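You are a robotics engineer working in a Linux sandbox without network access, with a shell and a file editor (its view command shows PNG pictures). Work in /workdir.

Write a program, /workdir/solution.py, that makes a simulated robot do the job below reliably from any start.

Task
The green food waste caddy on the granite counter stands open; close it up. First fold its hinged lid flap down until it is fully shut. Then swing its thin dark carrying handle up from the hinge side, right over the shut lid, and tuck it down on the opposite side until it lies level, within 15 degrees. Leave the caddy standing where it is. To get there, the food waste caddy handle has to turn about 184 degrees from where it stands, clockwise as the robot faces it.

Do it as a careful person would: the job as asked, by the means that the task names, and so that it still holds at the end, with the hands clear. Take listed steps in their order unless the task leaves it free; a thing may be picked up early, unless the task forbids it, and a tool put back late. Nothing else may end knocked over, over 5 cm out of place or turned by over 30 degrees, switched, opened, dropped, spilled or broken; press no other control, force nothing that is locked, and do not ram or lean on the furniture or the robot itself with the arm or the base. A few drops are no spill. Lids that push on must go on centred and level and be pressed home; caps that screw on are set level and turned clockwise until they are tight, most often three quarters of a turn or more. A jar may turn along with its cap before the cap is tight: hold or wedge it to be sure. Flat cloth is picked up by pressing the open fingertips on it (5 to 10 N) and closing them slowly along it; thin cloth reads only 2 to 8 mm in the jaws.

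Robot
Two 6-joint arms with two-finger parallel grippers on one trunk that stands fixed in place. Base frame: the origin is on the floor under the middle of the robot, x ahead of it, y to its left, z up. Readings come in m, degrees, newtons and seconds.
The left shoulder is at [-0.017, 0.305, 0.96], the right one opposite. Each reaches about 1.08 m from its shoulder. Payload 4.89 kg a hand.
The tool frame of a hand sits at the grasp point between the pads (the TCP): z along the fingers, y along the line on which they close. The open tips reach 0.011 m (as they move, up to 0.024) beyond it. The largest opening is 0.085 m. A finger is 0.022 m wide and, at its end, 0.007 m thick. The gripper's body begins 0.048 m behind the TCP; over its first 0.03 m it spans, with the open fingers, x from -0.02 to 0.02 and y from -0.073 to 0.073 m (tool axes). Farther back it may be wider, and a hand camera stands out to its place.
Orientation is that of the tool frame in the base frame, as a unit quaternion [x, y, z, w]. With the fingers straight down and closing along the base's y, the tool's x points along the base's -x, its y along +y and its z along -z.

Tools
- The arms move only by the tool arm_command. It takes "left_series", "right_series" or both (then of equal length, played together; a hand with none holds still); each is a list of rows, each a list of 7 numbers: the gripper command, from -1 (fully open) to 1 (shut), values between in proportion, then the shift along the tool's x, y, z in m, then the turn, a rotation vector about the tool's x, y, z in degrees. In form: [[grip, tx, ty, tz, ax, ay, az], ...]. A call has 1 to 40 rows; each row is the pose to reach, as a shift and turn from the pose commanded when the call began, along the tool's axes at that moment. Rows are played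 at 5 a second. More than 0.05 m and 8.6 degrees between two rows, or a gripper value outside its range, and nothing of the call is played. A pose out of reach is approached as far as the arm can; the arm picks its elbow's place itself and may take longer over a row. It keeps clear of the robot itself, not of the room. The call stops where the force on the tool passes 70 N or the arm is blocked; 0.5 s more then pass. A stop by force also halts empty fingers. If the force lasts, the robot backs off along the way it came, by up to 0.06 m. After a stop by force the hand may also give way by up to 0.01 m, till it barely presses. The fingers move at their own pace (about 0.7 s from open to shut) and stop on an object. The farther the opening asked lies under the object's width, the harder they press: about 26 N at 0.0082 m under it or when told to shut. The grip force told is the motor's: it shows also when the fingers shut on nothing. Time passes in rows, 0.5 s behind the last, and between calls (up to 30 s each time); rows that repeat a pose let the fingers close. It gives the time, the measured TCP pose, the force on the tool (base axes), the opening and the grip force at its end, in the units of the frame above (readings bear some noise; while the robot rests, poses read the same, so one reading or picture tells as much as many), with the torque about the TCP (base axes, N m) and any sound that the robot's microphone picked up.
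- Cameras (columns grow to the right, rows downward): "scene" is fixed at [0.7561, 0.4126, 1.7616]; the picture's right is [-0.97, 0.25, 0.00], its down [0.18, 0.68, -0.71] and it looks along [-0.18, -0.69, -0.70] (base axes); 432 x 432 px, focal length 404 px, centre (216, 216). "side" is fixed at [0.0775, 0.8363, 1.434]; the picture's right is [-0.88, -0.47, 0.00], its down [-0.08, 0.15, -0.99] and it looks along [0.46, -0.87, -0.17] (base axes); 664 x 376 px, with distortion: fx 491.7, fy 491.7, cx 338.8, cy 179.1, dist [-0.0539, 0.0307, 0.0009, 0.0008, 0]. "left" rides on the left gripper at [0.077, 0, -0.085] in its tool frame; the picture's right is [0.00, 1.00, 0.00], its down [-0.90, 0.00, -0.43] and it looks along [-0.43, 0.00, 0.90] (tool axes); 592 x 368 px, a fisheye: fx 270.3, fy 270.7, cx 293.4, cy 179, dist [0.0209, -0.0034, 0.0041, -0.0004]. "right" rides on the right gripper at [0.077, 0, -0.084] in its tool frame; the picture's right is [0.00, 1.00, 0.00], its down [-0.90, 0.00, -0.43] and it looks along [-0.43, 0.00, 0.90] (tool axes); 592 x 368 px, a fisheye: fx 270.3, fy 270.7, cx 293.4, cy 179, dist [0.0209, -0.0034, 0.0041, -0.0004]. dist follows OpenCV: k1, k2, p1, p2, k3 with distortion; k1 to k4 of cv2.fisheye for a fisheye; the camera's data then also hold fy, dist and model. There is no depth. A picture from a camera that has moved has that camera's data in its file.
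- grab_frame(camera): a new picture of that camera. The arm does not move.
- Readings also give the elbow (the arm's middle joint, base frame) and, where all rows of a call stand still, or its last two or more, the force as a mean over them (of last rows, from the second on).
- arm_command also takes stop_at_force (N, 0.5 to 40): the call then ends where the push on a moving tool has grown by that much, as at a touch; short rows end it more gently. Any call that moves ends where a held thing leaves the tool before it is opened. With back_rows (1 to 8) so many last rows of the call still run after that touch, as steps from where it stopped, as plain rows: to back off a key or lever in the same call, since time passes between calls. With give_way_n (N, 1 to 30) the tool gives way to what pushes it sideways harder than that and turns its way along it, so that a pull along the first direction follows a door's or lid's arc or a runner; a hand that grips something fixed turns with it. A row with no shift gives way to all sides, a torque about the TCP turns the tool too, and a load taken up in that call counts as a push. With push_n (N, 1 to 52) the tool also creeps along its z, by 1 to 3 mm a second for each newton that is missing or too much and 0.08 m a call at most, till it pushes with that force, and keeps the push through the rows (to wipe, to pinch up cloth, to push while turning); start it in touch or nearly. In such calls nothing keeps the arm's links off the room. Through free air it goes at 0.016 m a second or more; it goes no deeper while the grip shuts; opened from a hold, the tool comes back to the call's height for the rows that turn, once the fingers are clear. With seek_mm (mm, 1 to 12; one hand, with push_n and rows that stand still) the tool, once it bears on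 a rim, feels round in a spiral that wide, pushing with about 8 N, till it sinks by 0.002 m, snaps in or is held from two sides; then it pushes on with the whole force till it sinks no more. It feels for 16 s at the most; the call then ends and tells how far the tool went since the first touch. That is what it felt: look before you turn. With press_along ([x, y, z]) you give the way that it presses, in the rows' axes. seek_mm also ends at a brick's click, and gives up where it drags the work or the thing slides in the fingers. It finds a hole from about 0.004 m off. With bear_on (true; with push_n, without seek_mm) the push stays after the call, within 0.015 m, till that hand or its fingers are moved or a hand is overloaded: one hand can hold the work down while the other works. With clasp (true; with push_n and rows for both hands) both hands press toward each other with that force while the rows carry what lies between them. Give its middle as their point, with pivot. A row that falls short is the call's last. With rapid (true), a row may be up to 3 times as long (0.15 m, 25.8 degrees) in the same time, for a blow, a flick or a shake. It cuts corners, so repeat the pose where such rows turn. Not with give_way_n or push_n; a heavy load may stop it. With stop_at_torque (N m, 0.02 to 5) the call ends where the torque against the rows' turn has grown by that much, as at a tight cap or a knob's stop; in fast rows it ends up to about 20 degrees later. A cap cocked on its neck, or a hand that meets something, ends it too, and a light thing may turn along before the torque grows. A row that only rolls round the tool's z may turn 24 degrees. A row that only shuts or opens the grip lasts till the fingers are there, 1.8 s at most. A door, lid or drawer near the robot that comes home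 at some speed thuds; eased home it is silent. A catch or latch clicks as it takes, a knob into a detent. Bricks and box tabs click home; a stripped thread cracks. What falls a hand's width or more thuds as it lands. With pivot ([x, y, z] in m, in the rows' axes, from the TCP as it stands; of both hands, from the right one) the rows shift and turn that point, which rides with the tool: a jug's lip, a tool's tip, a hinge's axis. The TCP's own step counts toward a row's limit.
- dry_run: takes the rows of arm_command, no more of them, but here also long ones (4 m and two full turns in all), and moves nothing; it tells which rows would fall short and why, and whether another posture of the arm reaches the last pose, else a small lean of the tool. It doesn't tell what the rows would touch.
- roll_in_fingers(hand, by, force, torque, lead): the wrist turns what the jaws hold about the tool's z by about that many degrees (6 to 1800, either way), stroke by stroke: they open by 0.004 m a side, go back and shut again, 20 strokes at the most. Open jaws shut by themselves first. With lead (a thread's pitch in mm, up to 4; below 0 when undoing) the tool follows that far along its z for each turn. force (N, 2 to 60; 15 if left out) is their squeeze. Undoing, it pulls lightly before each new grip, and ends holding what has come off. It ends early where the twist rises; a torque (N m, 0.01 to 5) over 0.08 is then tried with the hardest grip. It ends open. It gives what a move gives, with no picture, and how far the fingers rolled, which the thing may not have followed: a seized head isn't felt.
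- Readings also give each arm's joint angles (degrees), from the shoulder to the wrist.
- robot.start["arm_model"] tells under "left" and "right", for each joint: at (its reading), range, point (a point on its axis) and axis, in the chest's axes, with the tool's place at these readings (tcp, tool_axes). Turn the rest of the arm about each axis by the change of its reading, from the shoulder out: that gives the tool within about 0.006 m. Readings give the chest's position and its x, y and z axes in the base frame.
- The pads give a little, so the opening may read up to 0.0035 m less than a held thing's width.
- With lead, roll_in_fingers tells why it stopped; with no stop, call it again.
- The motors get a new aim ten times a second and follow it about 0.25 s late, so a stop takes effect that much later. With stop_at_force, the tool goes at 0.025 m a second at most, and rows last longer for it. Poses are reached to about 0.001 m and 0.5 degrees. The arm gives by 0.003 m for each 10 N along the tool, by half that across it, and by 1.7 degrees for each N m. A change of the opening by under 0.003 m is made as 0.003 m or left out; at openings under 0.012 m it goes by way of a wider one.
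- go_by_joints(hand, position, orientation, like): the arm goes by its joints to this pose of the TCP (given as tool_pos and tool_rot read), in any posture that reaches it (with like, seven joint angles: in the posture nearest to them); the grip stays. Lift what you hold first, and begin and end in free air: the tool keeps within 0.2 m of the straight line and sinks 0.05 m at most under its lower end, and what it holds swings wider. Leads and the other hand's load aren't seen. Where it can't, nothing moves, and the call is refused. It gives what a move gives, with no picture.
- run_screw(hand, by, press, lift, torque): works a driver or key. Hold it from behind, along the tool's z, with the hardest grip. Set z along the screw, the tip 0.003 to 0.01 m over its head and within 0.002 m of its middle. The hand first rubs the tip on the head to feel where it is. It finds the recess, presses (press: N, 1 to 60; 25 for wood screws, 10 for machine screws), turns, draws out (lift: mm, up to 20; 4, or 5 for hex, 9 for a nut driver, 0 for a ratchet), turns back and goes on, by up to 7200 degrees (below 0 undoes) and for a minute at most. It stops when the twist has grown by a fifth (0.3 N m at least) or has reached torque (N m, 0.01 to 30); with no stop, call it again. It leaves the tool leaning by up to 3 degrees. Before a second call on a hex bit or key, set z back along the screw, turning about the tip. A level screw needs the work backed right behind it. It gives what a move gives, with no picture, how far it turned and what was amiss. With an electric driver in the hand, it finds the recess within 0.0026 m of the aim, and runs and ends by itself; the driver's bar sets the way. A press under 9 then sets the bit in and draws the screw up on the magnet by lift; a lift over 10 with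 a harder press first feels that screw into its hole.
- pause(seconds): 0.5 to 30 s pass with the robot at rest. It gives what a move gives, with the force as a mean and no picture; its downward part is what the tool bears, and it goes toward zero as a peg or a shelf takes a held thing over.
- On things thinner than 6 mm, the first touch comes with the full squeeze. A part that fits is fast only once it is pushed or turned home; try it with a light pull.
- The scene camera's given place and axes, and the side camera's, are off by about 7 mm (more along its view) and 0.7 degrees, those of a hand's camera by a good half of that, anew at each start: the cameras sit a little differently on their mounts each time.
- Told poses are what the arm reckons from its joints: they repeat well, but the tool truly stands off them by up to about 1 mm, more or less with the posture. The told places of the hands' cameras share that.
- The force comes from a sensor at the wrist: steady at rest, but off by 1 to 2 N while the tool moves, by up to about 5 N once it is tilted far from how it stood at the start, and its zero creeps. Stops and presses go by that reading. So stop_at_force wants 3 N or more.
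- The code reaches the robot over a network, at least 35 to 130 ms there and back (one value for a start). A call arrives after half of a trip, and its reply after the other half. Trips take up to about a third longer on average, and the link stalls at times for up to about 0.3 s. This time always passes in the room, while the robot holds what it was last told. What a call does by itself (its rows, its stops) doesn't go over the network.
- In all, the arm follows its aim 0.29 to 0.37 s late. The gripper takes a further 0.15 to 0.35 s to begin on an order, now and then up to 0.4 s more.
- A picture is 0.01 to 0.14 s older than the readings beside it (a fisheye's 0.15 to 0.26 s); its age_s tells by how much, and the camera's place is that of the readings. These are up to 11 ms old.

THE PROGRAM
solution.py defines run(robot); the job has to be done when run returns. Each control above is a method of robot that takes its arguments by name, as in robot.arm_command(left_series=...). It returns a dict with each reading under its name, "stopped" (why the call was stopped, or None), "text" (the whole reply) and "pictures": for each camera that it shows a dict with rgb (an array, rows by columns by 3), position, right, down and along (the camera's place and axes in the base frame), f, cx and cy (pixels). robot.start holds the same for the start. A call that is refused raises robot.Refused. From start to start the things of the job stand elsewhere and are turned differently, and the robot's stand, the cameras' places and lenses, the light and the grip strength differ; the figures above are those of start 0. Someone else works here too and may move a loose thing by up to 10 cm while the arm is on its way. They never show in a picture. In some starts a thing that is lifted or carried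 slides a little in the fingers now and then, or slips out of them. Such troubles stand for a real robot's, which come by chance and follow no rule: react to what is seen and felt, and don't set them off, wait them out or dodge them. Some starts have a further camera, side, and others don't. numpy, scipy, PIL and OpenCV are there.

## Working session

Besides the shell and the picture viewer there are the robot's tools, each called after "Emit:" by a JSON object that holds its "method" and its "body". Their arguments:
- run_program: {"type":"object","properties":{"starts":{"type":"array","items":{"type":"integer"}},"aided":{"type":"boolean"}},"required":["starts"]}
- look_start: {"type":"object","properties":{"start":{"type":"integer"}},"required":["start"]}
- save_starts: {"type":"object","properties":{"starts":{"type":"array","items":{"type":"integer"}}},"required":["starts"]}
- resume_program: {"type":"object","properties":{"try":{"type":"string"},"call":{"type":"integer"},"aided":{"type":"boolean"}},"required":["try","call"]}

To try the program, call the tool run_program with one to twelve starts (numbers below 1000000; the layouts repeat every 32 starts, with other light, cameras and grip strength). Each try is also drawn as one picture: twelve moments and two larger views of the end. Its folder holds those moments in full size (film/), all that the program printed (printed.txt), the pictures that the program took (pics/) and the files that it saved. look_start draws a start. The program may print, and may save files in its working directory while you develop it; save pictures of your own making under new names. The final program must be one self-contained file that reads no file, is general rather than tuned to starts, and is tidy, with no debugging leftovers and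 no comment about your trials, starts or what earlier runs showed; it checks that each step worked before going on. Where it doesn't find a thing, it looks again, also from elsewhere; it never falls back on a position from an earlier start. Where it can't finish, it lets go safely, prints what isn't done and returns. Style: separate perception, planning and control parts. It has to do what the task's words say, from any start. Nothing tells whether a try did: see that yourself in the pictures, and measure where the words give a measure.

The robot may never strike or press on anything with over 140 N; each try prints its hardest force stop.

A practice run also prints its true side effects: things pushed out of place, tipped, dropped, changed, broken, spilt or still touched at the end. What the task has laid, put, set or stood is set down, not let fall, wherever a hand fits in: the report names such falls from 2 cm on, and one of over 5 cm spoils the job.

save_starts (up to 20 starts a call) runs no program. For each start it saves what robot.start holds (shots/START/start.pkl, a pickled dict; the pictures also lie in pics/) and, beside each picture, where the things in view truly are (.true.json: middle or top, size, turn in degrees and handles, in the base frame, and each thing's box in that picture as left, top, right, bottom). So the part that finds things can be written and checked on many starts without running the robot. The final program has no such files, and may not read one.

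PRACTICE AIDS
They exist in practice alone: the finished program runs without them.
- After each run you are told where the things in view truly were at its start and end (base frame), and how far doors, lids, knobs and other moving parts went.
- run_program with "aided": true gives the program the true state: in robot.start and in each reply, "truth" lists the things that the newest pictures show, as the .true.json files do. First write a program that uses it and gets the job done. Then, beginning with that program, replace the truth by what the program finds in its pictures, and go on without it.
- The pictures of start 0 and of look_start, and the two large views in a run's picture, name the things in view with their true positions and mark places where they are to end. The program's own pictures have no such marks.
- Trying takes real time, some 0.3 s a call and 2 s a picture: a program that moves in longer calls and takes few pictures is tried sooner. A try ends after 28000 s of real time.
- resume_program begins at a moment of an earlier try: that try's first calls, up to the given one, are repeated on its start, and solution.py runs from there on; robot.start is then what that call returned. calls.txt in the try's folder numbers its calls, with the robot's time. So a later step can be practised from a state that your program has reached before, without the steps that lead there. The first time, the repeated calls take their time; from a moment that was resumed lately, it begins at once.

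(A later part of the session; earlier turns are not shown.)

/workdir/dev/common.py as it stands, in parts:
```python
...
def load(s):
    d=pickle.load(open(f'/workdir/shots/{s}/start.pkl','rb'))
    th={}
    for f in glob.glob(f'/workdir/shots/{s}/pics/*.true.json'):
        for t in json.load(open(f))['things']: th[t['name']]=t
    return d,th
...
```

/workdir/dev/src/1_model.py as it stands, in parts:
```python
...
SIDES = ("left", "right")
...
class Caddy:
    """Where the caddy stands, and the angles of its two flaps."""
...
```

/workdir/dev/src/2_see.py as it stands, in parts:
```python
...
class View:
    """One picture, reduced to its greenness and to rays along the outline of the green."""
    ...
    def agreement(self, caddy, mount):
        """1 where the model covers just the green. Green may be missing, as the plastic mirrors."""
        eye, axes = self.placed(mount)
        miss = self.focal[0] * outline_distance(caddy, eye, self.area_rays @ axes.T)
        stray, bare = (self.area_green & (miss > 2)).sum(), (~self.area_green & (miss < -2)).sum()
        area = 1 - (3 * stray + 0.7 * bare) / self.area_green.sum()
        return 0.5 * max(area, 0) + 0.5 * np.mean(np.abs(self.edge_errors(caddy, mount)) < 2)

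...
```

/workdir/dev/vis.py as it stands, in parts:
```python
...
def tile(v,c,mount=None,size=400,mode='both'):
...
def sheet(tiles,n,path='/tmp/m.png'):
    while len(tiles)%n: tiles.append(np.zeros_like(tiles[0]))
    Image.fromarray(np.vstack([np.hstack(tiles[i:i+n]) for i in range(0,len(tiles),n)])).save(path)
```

```bash
cd /workdir; cat dev/src/3_plan.py dev/tail.py
```

```text
# ======================================================================================
# Planning
# ======================================================================================

PARKED = np.array([-35.0, -15.0, 75.0, 60.0, 90.0, 0.0])  # out to the arm's own side, hand high
STANDOFF = 0.055  # back along the fingers, before they take a flap and after they leave it
VIEW_DISTANCE = 0.40
LINKS = 13  # spheres of an arm that come before those of its gripper


def pointing_grid(step=8.0, widest=76.0):
    """Downward finger directions on a grid, and for each the indices of its neighbours."""
    count = int(widest // step)
    cells = np.array([cell for cell in itertools.product(range(-count, count + 1), repeat=2)
                      if np.hypot(*cell) * step <= widest])
    s, c = sin_cos(np.linalg.norm(cells, axis=1) * step)
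    directions = np.hstack([s * unit(cells), -c])
    index = {tuple(cell): i for i, cell in enumerate(cells)}
    neighbours = [[index.get((a + da, b + db), i) for da in (-1, 0, 1) for db in (-1, 0, 1)]
                  for i, (a, b) in enumerate(cells)]
    return directions, np.array(neighbours)


POINTINGS, NEIGHBOURS = pointing_grid()


def rolled(pointings):
    """Tool frames for these finger directions, each in twelve rolls."""
    s, c = sin_cos(np.arange(0, 360, 30))
    z = pointings[:, None]
    level = unit(np.cross(z + [1e-3, 0, 0], UP))
    return tool_axes(z, c * level + s * np.cross(z, level)).reshape(-1, 3, 3)


def shortfall(value, least, ample):
    """A cost that is nil from ample on, grows to 1 at least, and is infinite under it."""
    return np.where(value < least, np.inf, np.clip((ample - value) / (ample - least), 0, None) ** 2)


def press_height(caddy):
    """How far over the shut lid a press begins."""
    return 0.025 + 0.14 * np.sin(np.radians(caddy.lid))


@dataclass(frozen=True)
class Sweep:
    """A way to lead a flap: where it is held, and where the fingers point at each angle."""
    side: str
    flap: Flap
    hold: tuple
    opening: float
    flip: int
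    angles: np.ndarray
    pointings: np.ndarray
    cost: float = np.inf

    @property
    def way(self):
        return self.side, self.hold, self.flip

    def slant(self, caddy):
        """Sine of the angle between the fingers and the flap's plane."""
        return dot(self.pointings @ caddy.axes, self.flap.directions(self.angles)[1])

    def poses(self, caddy):
        """Tool poses that have the flap's edge midway between the fingers."""
        z, normal = self.pointings @ caddy.axes, self.flap.directions(self.angles)[1]
        sine = np.clip(self.slant(caddy), -0.99, 0.99)
        inward = unit(z - sine * normal)
        edge = self.flap.to_caddy([*self.hold[:2], 0.0], self.angles) - self.hold[2] * inward
        tips = (edge + inward * (self.flap.overlap + self.opening / 2 * np.abs(sine))
                + normal * self.flap.overlap / 2 * sine / np.sqrt(1 - sine ** 2))
        return caddy.to_base(tips - fingertip(self.opening) * z), caddy.axes @ tool_axes(z, self.flip * normal)


@dataclass(frozen=True)
class Stance:
    """A single posture of one arm."""
    side: str
    joints: np.ndarray
    cost: float


class Planner:
    """Finds postures and paths for one arm, the other being parked."""

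    def __init__(self, arm, other):
        self.arm = arm
        centres, radii = other.spheres(PARKED, FULL_OPENING)
        bulky = radii > 0.015
        self.parked = centres[bulky], radii[bulky]

    def reach(self, position, axes):
        """Joint angles for tool poses, and the cost of being near the arm's limits."""
        joints, spare = self.arm.inverse(position, axes)
        return joints, 2 * shortfall(spare, 0.004, 0.035) + shortfall(self.arm.joint_margin(joints), 4.0, 15.0)

    def room_cost(self, centres, radii):
        """The cost of coming near the counter and what lies on it, or near the robot itself."""
        def gap(a, radii_a, b, radii_b):
            apart = np.linalg.norm(a[..., :, None, :] - b[..., None, :, :], axis=-1)
            return (apart - radii_a[:, None] - radii_b).min(axis=(-1, -2))

        height = (centres[..., 2] - radii).min(axis=-1) - COUNTER
        outer, fittings, forearm = [6, 9, 11, 12, LINKS, -5, -1], [-3, -1], slice(6, 11)
        to_other = gap(centres[..., outer, :], radii[outer], *self.parked)
        to_itself = gap(centres[..., fittings, :], radii[fittings], centres[..., forearm, :], radii[forearm])
        return 2 * shortfall(height, 0.04, 0.10) + shortfall(to_other, 0.04, 0.10) + shortfall(to_itself, 0.01, 0.04)

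    def posture_cost(self, caddy, position, axes, opening, least, ample):
        """Joint angles and cost of tool poses that are to stay clear of the whole caddy."""
        joints, cost = self.reach(position, axes)
        fit = np.isfinite(cost)
        if fit.any():
            centres, radii = self.arm.spheres(joints[fit], opening)
            clearance = (caddy.distance(centres) - radii).min(axis=-1)
            cost[fit] += self.room_cost(centres, radii) + 2 * shortfall(clearance, least, ample)
        return joints, cost

    def sweep_costs(self, caddy, sweep):
        """For each pose of a sweep: its joints, and the costs of passing, entering and leaving there."""
        flap, (position, axes) = sweep.flap, sweep.poses(caddy)
        angles = np.broadcast_to(sweep.angles, position.shape[:-1])
        slant = np.abs(sweep.slant(caddy))[..., 0]
        joints, passing = self.reach(position, axes)
        passing += shortfall(-slant, -0.85, -0.3) + 5 * sweep.opening
        entering, leaving = np.full((2, *passing.shape), np.inf)
        fit = np.isfinite(passing)
        if not fit.any():
            return joints, passing, entering, leaving

        centres, radii = self.arm.spheres(joints[fit], sweep.opening)
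        clearance = (caddy.distance(centres, without=flap) - radii).min(axis=-1)
        play = (flap_distance(flap, caddy.from_base(centres), angles[fit][:, None]) - radii).min(axis=-1)
        passing[fit] += (self.room_cost(centres, radii) + 4 * shortfall(clearance, 0.003, 0.014)
                         + 2 * shortfall(play, 0.0015, 0.006))

        withdrawn = centres - STANDOFF * axes[fit][:, None, :, 2]
        outside = (self.reach(position[fit] - STANDOFF * axes[fit][..., 2], axes[fit])[1]
                   + shortfall((caddy.distance(withdrawn, without=flap) - radii).min(axis=-1), 0.01, 0.025))
        entering[fit] = outside + 8 * shortfall(play, 0.003, 0.009)

        ends = np.isfinite(passing[fit]) & (angles[fit] <= flap.tips_over)
        local, last = caddy.from_base(withdrawn[ends]), angles[fit][ends][:, None]
        fall = np.min([(flap_distance(flap, local, last + share * (flap.closed - last)) - radii).min(axis=-1)
                       for share in np.linspace(0, 1, 6)], axis=0)
        free_fall = np.full(len(ends), np.inf)
        free_fall[ends] = shortfall(fall, 0.004, 0.015) + 0.25 * (last[:, 0] - flap.lead_to)
        leaving[fit] = outside + free_fall
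        return joints, passing, entering, leaving

    def cheapest_pointings(self, caddy, grid):
        """Picks from a sweep over all pointings the cheapest smooth sequence of them."""
        joints, passing, entering, leaving = self.sweep_costs(caddy, grid)
        totals, parents = [entering[0] + passing[0]], []
        for k in range(1, len(passing)):
            turn = np.abs(joints[k][:, None] - joints[k - 1][NEIGHBOURS]).max(axis=-1)
            swivel = NEIGHBOURS != np.arange(len(NEIGHBOURS))[:, None]
            options = totals[-1][NEIGHBOURS] + np.where(turn > 25, np.inf, 0.3 * (turn / 15) ** 2 + 0.1 * swivel)
            parents.append(NEIGHBOURS[np.arange(len(options)), options.argmin(axis=1)])
            totals.append(options.min(axis=1) + passing[k])
        finished = np.array(totals) + leaving
        finished[0] = np.inf
        last, choice = np.unravel_index(finished.argmin(), finished.shape)
        path = [choice]
        for step in reversed(parents[:last]):
            path.insert(0, step[path[0]])
        return replace(grid, angles=grid.angles[:last + 1, 0], pointings=POINTINGS[path], cost=finished.min())

    def sweeps(self, caddy, flap):
        """The ways in which this arm can lead the flap on from where it stands."""
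        start = caddy.angle(flap)
        angles = np.linspace(start, flap.lead_to, max(2, int(np.ceil((start - flap.lead_to) / 8)) + 1))
        found = [self.cheapest_pointings(caddy, Sweep(self.arm.side, flap, *way, angles[:, None], POINTINGS[None]))
                 for way in itertools.product(flap.holds, flap.openings, (1, -1))]
        return [sweep for sweep in found if np.isfinite(sweep.cost)]

    def still_fits(self, caddy, sweep):
        _, passing, entering, leaving = self.sweep_costs(caddy, sweep)
        return np.isfinite(entering[0] + passing.sum() + leaving[-1])

    def presses(self, caddy):
        """Postures with the shut fingertips just over the lid's front, inside the caddy's footprint."""
        spots = caddy.to_base([[0.045, y, RIM_HEIGHT + LID.thickness + 0.002] for y in (0.0, -0.025, 0.025)])
        axes, hand = rolled(POINTINGS), hand_spheres(0.0)
        depth = (hand[:, 3] - axes[:, 2] @ hand[:, :3].T)
        on_tips = hand[depth.argmax(axis=1), 2] > fingertip(0.0) - 0.005
        found = []
        for aside, spot in zip((0.0, 0.3, 0.3), spots):
            tips = spot - fingertip(0.0) * axes[..., 2]
            touching = np.c_[tips[:, :2], spot[2] + depth.max(axis=1)]
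            joints, cost = self.posture_cost(caddy, touching + press_height(caddy) * UP, axes, 0.0, 0.01, 0.02)
            cost += self.reach(touching, axes)[1] + aside + 4 * (1 + axes[:, 2, 2]) + 2 * np.abs(axes[:, 2, 1])
            centres, radii = self.arm.spheres(self.arm.inverse(touching, axes)[0], 0.0)
            bulky = radii > 0.008
            spare = (replace(caddy, lid=LID.closed).distance(centres[:, bulky]) - radii[bulky]).min(axis=-1)
            cost += np.where(on_tips, shortfall(spare, 0.008, 0.02), np.inf) + np.abs(joints[:, 5]) / 500
            found.append(Stance(self.arm.side, joints[cost.argmin()], cost.min()))
        return [stance for stance in found if np.isfinite(stance.cost)]

    def viewpoint(self, caddy, start, earlier):
        """Joint angles that show the hand camera the caddy's side, unlike the earlier ones."""
        gaze = unit([-0.25, 0.0, 0.97])  # in the tool frame, passing over the fingers
        sights = POINTINGS[(POINTINGS[:, 2] > -0.85) & (POINTINGS[:, 2] < -0.4)]
        axes = rolled(sights) @ tool_axes(gaze, np.array([0.0, 1.0, 0.0])).T
        position = caddy.middle - axes @ (HAND_CAMERA + VIEW_DISTANCE * gaze)
        joints, cost = self.posture_cost(caddy, position, axes, FULL_OPENING, 0.10, 0.15)
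        cost += np.abs(joints - start).max(axis=1) / 100 + 4 * (1 - np.abs(axes @ gaze @ caddy.axes[:, 1]))
        for other in earlier:
            seen = self.arm.forward(other)[1]
            cost += 2 * (1 + axes[..., 1] @ seen[:, 1]) + 2 * shortfall(-axes @ gaze @ (seen @ gaze), -1.01, -0.85)
        return joints[cost.argmin()] if np.isfinite(cost.min()) else None

    def route(self, caddy, start, goal, opening):
        """Joint angles along a path from start to goal that keeps well away from the caddy."""
        def detours(joints):
            position, axes, _ = self.arm.forward(joints)
            inward = unit((self.arm.base - position) * [1, 1, 0])
            shifts = [up * UP - back * axes[:, 2] + home * inward
                      for back in (0.0, 0.08) for up in (0.0, 0.08, 0.18) for home in (0.0, 0.15)]
            options, cost = self.reach(position + shifts[1:], np.broadcast_to(axes, (len(shifts) - 1, 3, 3)))
            return np.vstack([joints, options[np.isfinite(cost)]])

        def leg_cost(a, b, floor):
            path = a[..., None, :] + np.linspace(0, 1, 16)[:, None] * (b - a)[..., None, :]
            centres, radii = self.arm.spheres(path, opening)
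            clearance = (caddy.distance(centres) - radii).min(axis=-1)
            travel = np.linalg.norm(np.diff(centres[..., LINKS, :], axis=-2), axis=-1).sum(axis=-1)
            risk = 6 * shortfall(clearance, floor, 0.12) + np.minimum(self.room_cost(centres, radii), 50)
            return (travel + 0.02) * (1 + risk.mean(axis=-1))

        def floor_at(joints):
            centres, radii = self.arm.spheres(joints, opening)
            return min((caddy.distance(centres) - radii).min() - 0.003, 0.02)

        first, second = detours(start), detours(goal)
        cost = (leg_cost(start, first, floor_at(start))[:, None] + leg_cost(second, goal, floor_at(goal))
                + leg_cost(first[:, None], second[None], 0.02))
        if not np.isfinite(cost.min()):
            return None
        i, j = np.unravel_index(cost.argmin(), cost.shape)
        corners = [start, first[i], second[j], goal]
        return np.vstack([np.linspace(a, b, int(np.abs(b - a).max()) + 2)[1:] for a, b in zip(corners, corners[1:])])




# ---- development tail
import pickle, time
_log=[]; _truth={}
def _tr(rep):
    for t in rep.get('truth') or []: _truth[t['name'].replace('food waste caddy','c')]=t
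def _true():
    if 'c handle' not in _truth or 'c lid' not in _truth: return None
    h,l=_truth['c handle'],_truth['c lid']; c=np.array(h['pivot']); f=unit((c-l['pivot'])[:2]); a=h['axis']; f2=unit([a[1],-a[0]]); f=f+2*f2*np.sign(f2@f)
    return Caddy(c[0],c[1],np.degrees(np.arctan2(f[1],f[0])),l['now'],90-h['now'])
_note=Controller.note
def note(self,reply):
    _note(self,reply); _tr(reply)
    ex=[l for l in reply['text'].splitlines() if not l.startswith(('clock','left_','right_','chest','left joints','right joints'))]
    if ex: print('   !',reply['clock'],' | '.join(ex)[:200],reply['left_force'],reply['right_force'])
Controller.note=note
_views=Controller.views
def views(self,cams):
    V=_views(self,cams); t=_true(); _log.append(dict(t=self.reading['clock'],true=t and vars(t),views=[(v.camera,v.picture,v.robot_spheres) for v in V])); return V
Controller.views=views
_loc=Locator.locate
def locate(self,views,last=None,learn=False):
    t0=time.process_time(); c=_loc(self,views,last,learn); t=_true()
    s=f'  see{"*" if learn else ""} '+(f'{c.x:.3f} {c.y:.3f} {c.yaw:.1f} lid {c.lid:.1f}' if c else 'None')
    if c and t: s+=f' ERR {1000*(c.x-t.x):.1f} {1000*(c.y-t.y):.1f} {(c.yaw-t.yaw+180)%360-180:.1f} lid {c.lid-t.lid:.1f}'
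    if c: s+=' '+str({v.camera:round(float(v.agreement(c,self.mount(v.camera)[0])),2) for v in views if v.shows_green})
    print(s,f'{time.process_time()-t0:.1f}s'); return c
Locator.locate=locate
_ha=Locator.handle_angle
def ha(self,views,c):
    a=_ha(self,views,c); print('  handle',a); return a
Locator.handle_angle=ha
_ch=Job.choose
def choose(self,o):
    b=_ch(self,o)
    if isinstance(b,Sweep): print('PLAN',b.flap.name,b.side,b.hold,b.opening,b.flip,f'cost {b.cost:.1f} end {b.angles[-1]:.0f}',b.pointings[[0,-1]].round(2).tolist())
    elif b: print('PLAN press',b.side,b.joints.round(),round(b.cost,1))
    return b
Job.choose=choose
_fo=Controller.follow
def follow(self,side,P,A,step,**kw):
    ok=_fo(self,side,P,A,step,**kw); p,a=self.pose(side); t=_true()
    e=np.linalg.norm(p-P[-1])*1000; r=np.degrees(Rotation.from_matrix(a.T@A[-1]).magnitude())
    if step<TRAVEL_STEP or not ok or e>4: print(f'  move t={self.reading["clock"]} {ok} {kw.get("stop_at_force","")} err {e:.1f}mm {r:.1f}d z={p[2]:.4f}',t and f'TRUE {t.x:.3f} {t.y:.3f} {t.yaw:.1f} lid {t.lid} han {t.handle:.0f}')
    return ok
Controller.follow=follow
_run=run
def run(robot):
    _tr(robot.start)
    try: _run(robot)
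    finally: pickle.dump(_log,open('log.pkl','wb'))
```

```bash
cd /workdir; cat dev/src/4_ctl.py; cat dev/vis.py dev/lib.py dev/common.py; ls runs
```

```text
# ======================================================================================
# Control
# ======================================================================================

TRAVEL_STEP, CAREFUL_STEP, TURN_STEP = 0.04, 0.008, 7.5  # from one row to the next
GUARD_FORCE = 12.0


class Controller:
    """Sends the arms along poses, and keeps the newest readings."""

    def __init__(self, robot):
        self.robot = robot
        self.reading = robot.start
        self.arms = {side: Kinematics(robot.start, side) for side in SIDES}
        self.openings = dict.fromkeys(SIDES, FULL_OPENING)
        self.fixed_cameras = [name for name in robot.start["pictures"] if name not in SIDES]
        self.clicks = 0

    def pose(self, side):
        return (np.array(self.reading[f"{side}_tool_pos"], float),
                Rotation.from_quat(self.reading[f"{side}_tool_rot"]).as_matrix())

    def joints(self, side):
        return np.delete(np.array(self.reading[f"{side}_joint angles"], float), 2)

    def note(self, reply):
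        self.reading = reply
        self.clicks += any(line.startswith("heard") and "click" in line for line in reply["text"].splitlines())

    def views(self, cameras):
        """New views from these cameras, once the arms have come to rest."""
        self.note(self.robot.pause(seconds=0.5))
        arms = [self.arms[side].spheres(self.joints(side), self.reading[f"{side}_opening"]) for side in SIDES]
        spheres = tuple(np.concatenate(part) for part in zip(*arms))
        return [View(name, self.robot.grab_frame(camera=name)["pictures"][name], spheres) for name in cameras]

    def follow(self, side, positions, axes, step, **options):
        """Moves the tool through the poses. True if it got to the last one unhindered."""
        here, turned = self.pose(side)
        positions = np.vstack([here, positions])
        rotations = Rotation.from_matrix(np.concatenate([[turned], axes]))
        turns = np.degrees((rotations[:-1].inv() * rotations[1:]).magnitude())
        shifts = np.linalg.norm(np.diff(positions, axis=0), axis=1)
        progress = np.concatenate([[0], np.cumsum(np.maximum(shifts / step, turns / TURN_STEP) + 1e-6)])
        stops = np.linspace(0, progress[-1], int(progress[-1]) + 2)[1:]
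        aims = np.column_stack([np.interp(stops, progress, column) for column in positions.T])
        aim_axes = Slerp(progress, rotations)(stops).as_matrix()
        grip = 1 - 2 * self.openings[side] / FULL_OPENING

        for part in np.array_split(np.arange(len(stops)), int(np.ceil(len(stops) / 40))):
            here, turned = self.pose(side)
            rows = np.column_stack([np.full(len(part), grip), (aims[part] - here) @ turned,
                                    Rotation.from_matrix(turned.T @ aim_axes[part]).as_rotvec(degrees=True)])
            self.note(self.robot.arm_command(**{f"{side}_series": rows.tolist()}, **options))
            if self.reading["stopped"] or np.linalg.norm(self.pose(side)[0] - aims[part[-1]]) > 0.012:
                return False
        return True

    def travel(self, side, path, opening):
        """Moves along joint angles through free air, setting the fingers on the way."""
        self.openings[side] = opening
        return self.follow(side, *self.arms[side].forward(path)[:2], TRAVEL_STEP)

    def feel_along(self, side, positions, axes, force=GUARD_FORCE):
        """Moves slowly through the poses, stopping where the tool meets this force."""
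        return self.follow(side, positions, axes, CAREFUL_STEP, stop_at_force=force)

    def shift(self, side, by):
        position, axes = self.pose(side)
        return self.follow(side, [position + by], [axes], CAREFUL_STEP)

    def withdraw(self, side):
        """Draws the fingers straight back from whatever lies between them."""
        goal = self.pose(side)[0] - STANDOFF * self.pose(side)[1][:, 2]
        return any(self.shift(side, goal - self.pose(side)[0]) for _ in range(2))

    def press_down(self, side, depth, force):
        """Lowers the tool by this depth at most. True if it met the force on the way."""
        position, axes = self.pose(side)
        self.follow(side, [position - depth * UP], [axes], CAREFUL_STEP / 2, stop_at_force=force)
        return bool(self.reading["stopped"])


# ======================================================================================
# The job
# ======================================================================================

ATTEMPTS = 6
LATCH_FORCES = (12.0, 24.0, 40.0)
LID_DOWN, LID_SHUT, HANDLE_LEVEL = 25.0, 2.0, 10.0
MOVED = 0.012  # a new estimate this far from the last means that the caddy was moved


class Unfinished(Exception):
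    """A step of the job could not be done."""


class Job:
    def __init__(self, robot):
        self.control = Controller(robot)
        self.locator = Locator()
        arms = self.control.arms
        self.planners = {side: Planner(arms[side], arms[other]) for side, other in (SIDES, SIDES[::-1])}
        self.caddy = None
        self.active = None       # the arm that is not parked
        self.calibrated = set()  # hands whose camera mount is known

    # ---- moving about

    def go(self, side, joints, opening=None, caddy=None):
        """Takes an arm to a posture, round the caddy. True if it arrived."""
        opening = self.control.openings[side] if opening is None else opening
        for _ in range(2):
            path = self.planners[side].route(caddy or self.caddy, self.control.joints(side), joints, opening)
            if path is not None and self.control.travel(side, path, opening):
                return True
            self.control.withdraw(side)
        return False

    def use(self, side, caddy=None):
        """Makes room for this arm by parking the other."""
        if side != self.active:
            other = SIDES[side == SIDES[0]]
            if not self.go(other, PARKED, caddy=caddy):
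                raise Unfinished(f"the {other} arm cannot be moved out of the way")
            self.active = side

    # ---- looking

    def views(self):
        return self.control.views(self.control.fixed_cameras + [self.active])

    def find(self):
        """Finds the caddy from where the robot stands, else by looking along the counter."""
        fixed = self.control.views(self.control.fixed_cameras)
        self.caddy = self.locator.locate(fixed) or self.locator.locate(fixed + self.control.views(SIDES))
        for side, y in (("right", 0.0), ("right", -0.4), ("left", 0.0), ("left", 0.4)):
            if self.caddy:
                return
            spot = Caddy(0.75, y, 90.0)
            joints = self.planners[side].viewpoint(spot, self.control.joints(side), [])
            self.use(side, spot)
            if joints is not None and self.go(side, joints, caddy=spot):
                self.caddy = self.locator.locate(self.views()[-1:])
        if not self.caddy:
            raise Unfinished("the caddy is nowhere to be seen")

    def looks(self):
        """Looks from one viewpoint after another, and yields the views that show the caddy."""
        side, earlier = self.active, []
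        for _ in range(ATTEMPTS):
            joints = self.planners[side].viewpoint(self.caddy, self.control.joints(side), earlier[-2:])
            if joints is None:
                break
            earlier.append(joints)
            self.go(side, joints)
            views = self.views()
            seen = self.locator.locate(views, self.caddy) or self.locator.locate(views[-1:], self.caddy)
            if seen:
                self.caddy = seen
                yield views

    def look(self):
        if next(self.looks(), None) is None:
            raise Unfinished("the caddy is no longer seen standing upright")

    def calibrate(self):
        """Two looks with the hand turned between them tell its camera's error from the caddy's place."""
        before, earlier = None, []
        for views in self.looks():
            if before and self.caddy.shift_from(before) < 2 * MOVED:
                seen = self.locator.locate(earlier + views, self.caddy, learn=True)
                if seen:
                    self.caddy = seen
                    self.calibrated.add(self.active)
                    return
            before, earlier = self.caddy, views
        raise Unfinished("the caddy cannot be measured closely")

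    def still_there(self):
        """Looks from where the hand is. False if the caddy is not as it was thought to be."""
        before = self.caddy
        seen = self.locator.locate(self.views(), before)
        if seen is None:
            self.look()
            return False
        self.caddy = seen
        return seen.shift_from(before) < MOVED and abs(seen.lid - before.lid) < 10

    def read_handle(self):
        for views in self.looks():
            angle = self.locator.handle_angle(views, self.caddy)
            if angle is not None:
                self.caddy = replace(self.caddy, handle=angle)
                return angle
        raise Unfinished("the handle's position cannot be seen")

    # ---- working

    def choose(self, options):
        """The cheapest of the options of both arms; its arm is made ready for it."""
        while True:
            found = [option for planner in self.planners.values() for option in options(planner)]
            if not found:
                return None
            best = min(found, key=lambda option: option.cost + 3 * (option.side != self.active))
            self.use(best.side)
            if best.side in self.calibrated:
                return best
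            self.calibrate()

    def lead(self, flap, tried):
        """One go at leading a flap over. False if it was given up before the flap was touched."""
        sweep = self.choose(lambda planner: [replace(s, cost=s.cost + 10 * tried.count(s.way))
                                             for s in planner.sweeps(self.caddy, flap)])
        if sweep is None:
            raise Unfinished(f"the {flap.name} is out of reach")
        side, planner = sweep.side, self.planners[sweep.side]

        positions, axes = sweep.poses(self.caddy)
        before_it = planner.arm.inverse(positions[0] - STANDOFF * axes[0][:, 2], axes[0])[0]
        if not self.go(side, before_it, sweep.opening):
            tried.append(sweep.way)
            return False
        if not self.still_there() or not planner.still_fits(self.caddy, sweep):
            return False

        tried.append(sweep.way)
        positions, axes = sweep.poses(self.caddy)
        taken = self.control.feel_along(side, [positions[0] - STANDOFF * axes[0][:, 2], positions[0]], axes[[0, 0]])
        if taken and self.still_there() and self.control.feel_along(side, *sweep.poses(self.caddy)):
            self.caddy = replace(self.caddy, **{flap.name: flap.closed})
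        self.control.withdraw(side)
        return True

    def fold_lid(self):
        tried = []
        for _ in range(ATTEMPTS):
            if self.caddy.lid < LID_DOWN:
                return
            if self.lead(LID, tried):
                self.still_there()
        if self.caddy.lid >= LID_DOWN:
            raise Unfinished("the lid is still open")

    def latch_lid(self):
        """Presses the lid, harder each time, until its catch clicks or it is seen to lie flat."""
        for _ in range(ATTEMPTS):
            stance = self.choose(lambda planner: planner.presses(self.caddy))
            if stance is None:
                raise Unfinished("the lid cannot be reached to press it home")
            side, height = stance.side, press_height(self.caddy)
            if not self.go(side, stance.joints, 0.0) or not self.still_there():
                continue
            top, clicks = self.control.pose(side)[0], self.control.clicks
            for force in LATCH_FORCES:
                met = self.control.press_down(side, self.control.pose(side)[0][2] - top[2] + height + 0.03, force)
                if not met or self.control.clicks > clicks:
                    break
            self.control.shift(side, top - self.control.pose(side)[0])
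            if self.control.clicks == clicks:
                self.look()
            if self.control.clicks > clicks or self.caddy.lid < LID_SHUT:
                self.caddy = replace(self.caddy, lid=LID.closed)
                return
            self.fold_lid()
        raise Unfinished("the lid is down but not pressed home")

    def swing_handle(self):
        tried = []
        for _ in range(ATTEMPTS):
            if self.lead(HANDLE, tried) and self.read_handle() < HANDLE_LEVEL:
                return
        raise Unfinished("the handle does not lie level at the front")

    def clear_away(self):
        if self.active and self.caddy:
            self.go(self.active, PARKED)


def run(robot):
    job = Job(robot)
    to_do = [("find the caddy", job.find), ("fold the lid down", job.fold_lid),
             ("press the lid home", job.latch_lid), ("swing the handle over", job.swing_handle)]
    try:
        while to_do:
            to_do[0][1]()
            to_do.pop(0)
        print("The lid is shut and the handle lies level at the front.")
    except (Unfinished, robot.Refused) as reason:
        print(f"Not done: {', '.join(name for name, _ in to_do)}. Reason: {reason}")
    job.clear_away()
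from lib import *
from PIL import Image
def tile(v,c,mount=None,size=400,mode='both'):
    mount=np.zeros(6) if mount is None else mount
    pts=[c.to_base(p) for p in (WALL_POINTS,RIM_POINTS,LID.to_caddy(LID_POINTS,c.lid))]
    uv=v.project(np.vstack(pts),mount); H,W=v.mask.shape
    uv=np.clip(uv,0,[W,H]); ctr=(uv.min(0)+uv.max(0))/2; half=max((uv.max(0)-uv.min(0)).max()*0.62,20); S=size/2/half
    gx,gy=np.meshgrid((np.arange(size)-size/2)/S+ctr[0],(np.arange(size)-size/2)/S+ctr[1])
    im=cv2.remap((255*(v.picture['rgb']/255.)**.65).astype('u1'),gx.astype('f4'),gy.astype('f4'),cv2.INTER_CUBIC)
    flat=(np.c_[gx.ravel(),gy.ravel()]-v.centre)/v.focal
    und=cv2.fisheye.undistortPoints if v.fisheye else cv2.undistortPoints
    rays=unit(np.c_[und(flat[:,None],np.eye(3),v.distortion)[:,0],np.ones(len(flat))])
    eye,ax=v.placed(mount); ins=(outline_distance(c,eye,rays@ax.T)<0).reshape(size,size).astype('u1')
    occ=v.behind_robot(rays@v.told_axes.T).reshape(size,size)
    g=cv2.remap(v.greenness.astype('f4'),gx.astype('f4'),gy.astype('f4'),cv2.INTER_LINEAR)
    gi=cv2.applyColorMap(np.clip((g+0.03)/0.2*255,0,255).astype('u1'),cv2.COLORMAP_TURBO)[...,::-1].copy()
    im[occ]=(im[occ]*[.6,.6,1]+[0,0,0]).astype('u1')
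    cv2.drawContours(im,cv2.findContours(ins,cv2.RETR_LIST,cv2.CHAIN_APPROX_NONE)[0],-1,(255,0,0),1)
    hp=v.project(c.to_base(HANDLE.to_caddy([(0,-.088,0),(.05,-.088,0),(.101,-.088,0),(.101,0,0),(.101,.088,0),(.05,.088,0),(0,.088,0)],c.handle)),mount)
    cv2.polylines(im,[((hp-ctr)*S+size/2).astype('i4')],False,(255,0,255),1)
    if len(v.edge_rays):
        for p in (v.project(eye+v.edge_rays@ax.T,mount)-ctr)*S+size/2: cv2.circle(im,(int(p[0]),int(p[1])),1,(255,255,0),-1)
    return np.vstack([im,gi]) if mode=='both' else im
def sheet(tiles,n,path='/tmp/m.png'):
    while len(tiles)%n: tiles.append(np.zeros_like(tiles[0]))
    Image.fromarray(np.vstack([np.hstack(tiles[i:i+n]) for i in range(0,len(tiles),n)])).save(path)
import glob as _g
exec(''.join(open(f).read() for f in sorted(_g.glob('/workdir/dev/src/[1-3]_*.py'))))
from common import *
def start_views(d,cams=('scene','side')):
    K={n:Kinematics(d,n) for n in SIDES}
    S=[K[n].spheres(np.delete(d[n+'_joint angles'],2),0.085) for n in SIDES]
    sp=(np.vstack([s[0] for s in S]),np.concatenate([s[1] for s in S]))
    return [View(c,d['pictures'][c],sp) for c in cams if c in d['pictures']]
wrap=lambda a:(a+180)%360-180
import pickle,json,glob,numpy as np
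def load(s):
    d=pickle.load(open(f'/workdir/shots/{s}/start.pkl','rb'))
    th={}
    for f in glob.glob(f'/workdir/shots/{s}/pics/*.true.json'):
        for t in json.load(open(f))['things']: th[t['name']]=t
    return d,th
def truth(th):
    h=th['food waste caddy handle']; l=th['food waste caddy lid']
    c=np.array(h['pivot']); 
    f=3*(c-np.array(l['handles'][0]))+2*(c-np.array(h['handles'][0]))
    a=h['axis']; f2=np.array([a[1],-a[0]]); 
    if f2@f[:2]<0: f2=-f2
    f=f[:2]/np.linalg.norm(f[:2])+f2/np.linalg.norm(f2)
    return c[0],c[1],np.degrees(np.arctan2(f[1],f[0]))
003_start5
004_start7
005_start7
006_start0
007_start12
007_start2
007_start30
007_start4
```

```bash
cd /workdir/dev; cat > logs.py <<'E'
from vis import *
def getlog(p):
    L=pickle.load(open(p,'rb'))
    for e in L:
        e['V']=[View(*v) for v in e['views']]
        e['c']=e['true'] and Caddy(**e['true'])
    return L
E
cat > t1.py <<'E'
from logs import *
T=[]
for p in ['006_start0','007_start4','007_start12']:
    L=getlog(f'../runs/{p}/log.pkl')
    for e in L:
        for v in e['V']:
            if v.camera in SIDES and v.shows_green:
                print(p,e['t'],v.camera,round(v.agreement(e['c'],np.zeros(6)),2),e['c'])
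                T.append(tile(v,e['c'],size=400,mode='im'))
print(len(T)); sheet(T[:20],5)
E
python3 t1.py; grep -h "see\|PLAN" ../runs/007_start4/printed.txt
```

```text
006_start0 13.2 right 0.61 Caddy(x=np.float64(0.83), y=np.float64(-0.177), yaw=np.float64(-113.3985740566983), lid=108.0, handle=184.0)
006_start0 20.7 right 0.55 Caddy(x=np.float64(0.83), y=np.float64(-0.177), yaw=np.float64(-113.3985740566983), lid=108.0, handle=184.0)
006_start0 31.0 right 0.71 Caddy(x=np.float64(0.83), y=np.float64(-0.177), yaw=np.float64(-113.3985740566983), lid=108.0, handle=184.0)
006_start0 35.6 right 0.6 Caddy(x=np.float64(0.83), y=np.float64(-0.177), yaw=np.float64(-113.3985740566983), lid=108.0, handle=184.0)
006_start0 48.2 right 0.65 Caddy(x=np.float64(0.83), y=np.float64(-0.177), yaw=np.float64(-113.3985740566983), lid=2.6, handle=184.0)
006_start0 54.5 right 0.4 Caddy(x=np.float64(0.83), y=np.float64(-0.177), yaw=np.float64(-113.3985740566983), lid=2.6, handle=184.0)
006_start0 68.4 right 0.42 Caddy(x=np.float64(0.83), y=np.float64(-0.177), yaw=np.float64(-113.3985740566983), lid=-0.0, handle=184.0)
006_start0 73.1 right 0.23 Caddy(x=np.float64(0.83), y=np.float64(-0.177), yaw=np.float64(-113.3985740566983), lid=-0.0, handle=184.0)
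006_start0 95.4 right 0.68 Caddy(x=np.float64(0.83), y=np.float64(-0.177), yaw=np.float64(-113.3985740566983), lid=-0.0, handle=-4.0)
007_start4 12.2 right 0.8 Caddy(x=np.float64(0.907), y=np.float64(-0.204), yaw=np.float64(-164.1779066647689), lid=108.0, handle=184.0)
007_start4 19.8 right 0.74 Caddy(x=np.float64(0.907), y=np.float64(-0.204), yaw=np.float64(-164.1779066647689), lid=108.0, handle=184.0)
007_start4 27.1 right 0.58 Caddy(x=np.float64(0.907), y=np.float64(-0.204), yaw=np.float64(-164.1779066647689), lid=108.0, handle=184.0)
007_start4 31.6 right 0.52 Caddy(x=np.float64(0.907), y=np.float64(-0.204), yaw=np.float64(-164.1779066647689), lid=108.0, handle=184.0)
007_start4 44.3 right 0.73 Caddy(x=np.float64(0.907), y=np.float64(-0.204), yaw=np.float64(-163.8101952281859), lid=2.6, handle=184.0)
007_start4 49.7 right 0.45 Caddy(x=np.float64(0.907), y=np.float64(-0.204), yaw=np.float64(-163.8101952281859), lid=2.6, handle=184.0)
007_start4 67.4 left 0.58 Caddy(x=np.float64(0.907), y=np.float64(-0.204), yaw=np.float64(-163.8101952281859), lid=-0.0, handle=184.0)
007_start4 74.4 left 0.53 Caddy(x=np.float64(0.907), y=np.float64(-0.204), yaw=np.float64(-163.8101952281859), lid=-0.0, handle=184.0)
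007_start4 86.6 left 0.31 Caddy(x=np.float64(0.907), y=np.float64(-0.204), yaw=np.float64(-163.8101952281859), lid=-0.0, handle=184.0)
007_start4 93.0 left 0.11 Caddy(x=np.float64(0.907), y=np.float64(-0.204), yaw=np.float64(-163.8101952281859), lid=-0.0, handle=184.0)
007_start4 115.5 left 0.47 Caddy(x=np.float64(0.908), y=np.float64(-0.204), yaw=np.float64(-163.8101952281859), lid=-0.0, handle=-4.0)
007_start12 11.7 right 0.62 Caddy(x=np.float64(0.982), y=np.float64(-0.123), yaw=np.float64(-18.555444301399955), lid=108.0, handle=184.0)
007_start12 19.9 right 0.6 Caddy(x=np.float64(0.982), y=np.float64(-0.123), yaw=np.float64(-18.555444301399955), lid=108.0, handle=184.0)
007_start12 27.8 right 0.49 Caddy(x=np.float64(0.982), y=np.float64(-0.123), yaw=np.float64(-18.555444301399955), lid=108.0, handle=184.0)
007_start12 32.1 right 0.44 Caddy(x=np.float64(0.982), y=np.float64(-0.123), yaw=np.float64(-18.555444301399955), lid=108.0, handle=184.0)
007_start12 44.0 right 0.62 Caddy(x=np.float64(0.981), y=np.float64(-0.124), yaw=np.float64(-19.875181532445023), lid=2.6, handle=184.0)
007_start12 49.0 right 0.42 Caddy(x=np.float64(0.981), y=np.float64(-0.124), yaw=np.float64(-19.875181532445023), lid=2.6, handle=184.0)
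007_start12 63.2 right 0.47 Caddy(x=np.float64(0.98), y=np.float64(-0.124), yaw=np.float64(-19.960972794692935), lid=-0.0, handle=184.0)
007_start12 67.6 right 0.43 Caddy(x=np.float64(0.98), y=np.float64(-0.124), yaw=np.float64(-19.960972794692935), lid=-0.0, handle=184.0)
007_start12 87.5 right 0.66 Caddy(x=np.float64(0.98), y=np.float64(-0.123), yaw=np.float64(-19.278932029126942), lid=-0.0, handle=-4.0)
29
  see 0.901 -0.201 194.5 lid 107.9 ERR -6.1 2.8 -1.3 lid -0.1 {'scene': 0.35, 'side': 0.74} 1.6s
  see 0.899 -0.198 195.7 lid 108.0 ERR -8.1 5.8 -0.1 lid 0.0 {'scene': 0.34, 'side': 0.61, 'right': 0.79} 0.2s
  see 0.906 -0.208 194.3 lid 107.5 ERR -0.9 -4.0 -1.5 lid -0.5 {'scene': 0.41, 'side': 0.57, 'right': 0.83} 0.3s
  see* 0.908 -0.203 194.8 lid 108.0 ERR 1.0 0.8 -1.1 lid 0.0 {'scene': 0.97, 'side': 0.96, 'right': 0.92} 0.5s
PLAN lid right (0.124, 0.058, 0.027) 0.08 1 cost 15.2 end 20 [[0.47, 0.7, -0.53], [0.51, 0.39, -0.77]]
  see 0.909 -0.201 194.3 lid 108.0 ERR 1.8 3.1 -1.5 lid 0.0 {'scene': 0.99, 'side': 0.95, 'right': 0.56} 0.2s
  see 0.909 -0.200 194.9 lid 108.0 ERR 2.3 3.7 -1.0 lid 0.0 {'scene': 0.99, 'side': 0.95, 'right': 0.4} 0.2s
  see 0.908 -0.201 195.9 lid 3.1 ERR 1.1 2.6 -0.2 lid 0.5 {'scene': 0.99, 'side': 0.95, 'right': 0.8} 0.2s
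PLAN press right [ 5. 44. 37. 89. 91.  5.] 0.2
  see 0.907 -0.203 195.9 lid 1.5 ERR -0.2 0.8 -0.3 lid -1.1 {'scene': 0.99, 'side': 0.88, 'right': 0.7} 0.2s
  see 0.908 -0.202 196.9 lid 0.0 ERR 1.1 1.9 0.7 lid 0.0 {'scene': 0.99, 'side': 0.89, 'left': 0.51} 0.2s
  see 0.908 -0.202 196.7 lid 0.0 ERR 1.0 2.0 0.5 lid 0.0 {'scene': 0.99, 'side': 0.89, 'left': 0.5} 0.2s
  see* 0.907 -0.204 196.8 lid 0.0 ERR -0.5 0.1 0.6 lid 0.0 {'scene': 0.99, 'side': 0.89, 'left': 0.96} 0.5s
PLAN handle left (0.099, -0.085, 0.004) 0.046 1 cost 27.8 end -2 [[0.66, -0.66, -0.38], [0.22, -0.89, -0.41]]
  see 0.907 -0.203 197.3 lid 0.0 ERR -0.3 1.4 1.1 lid 0.0 {'scene': 0.93, 'side': 0.87, 'left': 0.69} 1.9s
  see 0.906 -0.203 198.1 lid 0.0 ERR -0.6 1.4 1.9 lid 0.0 {'scene': 0.92, 'side': 0.86, 'left': 0.46} 2.2s
  see 0.907 -0.204 196.3 lid 0.0 ERR -0.7 0.3 0.1 lid 0.0 {'scene': 1.0, 'side': 0.92, 'left': 0.96} 0.2s
```

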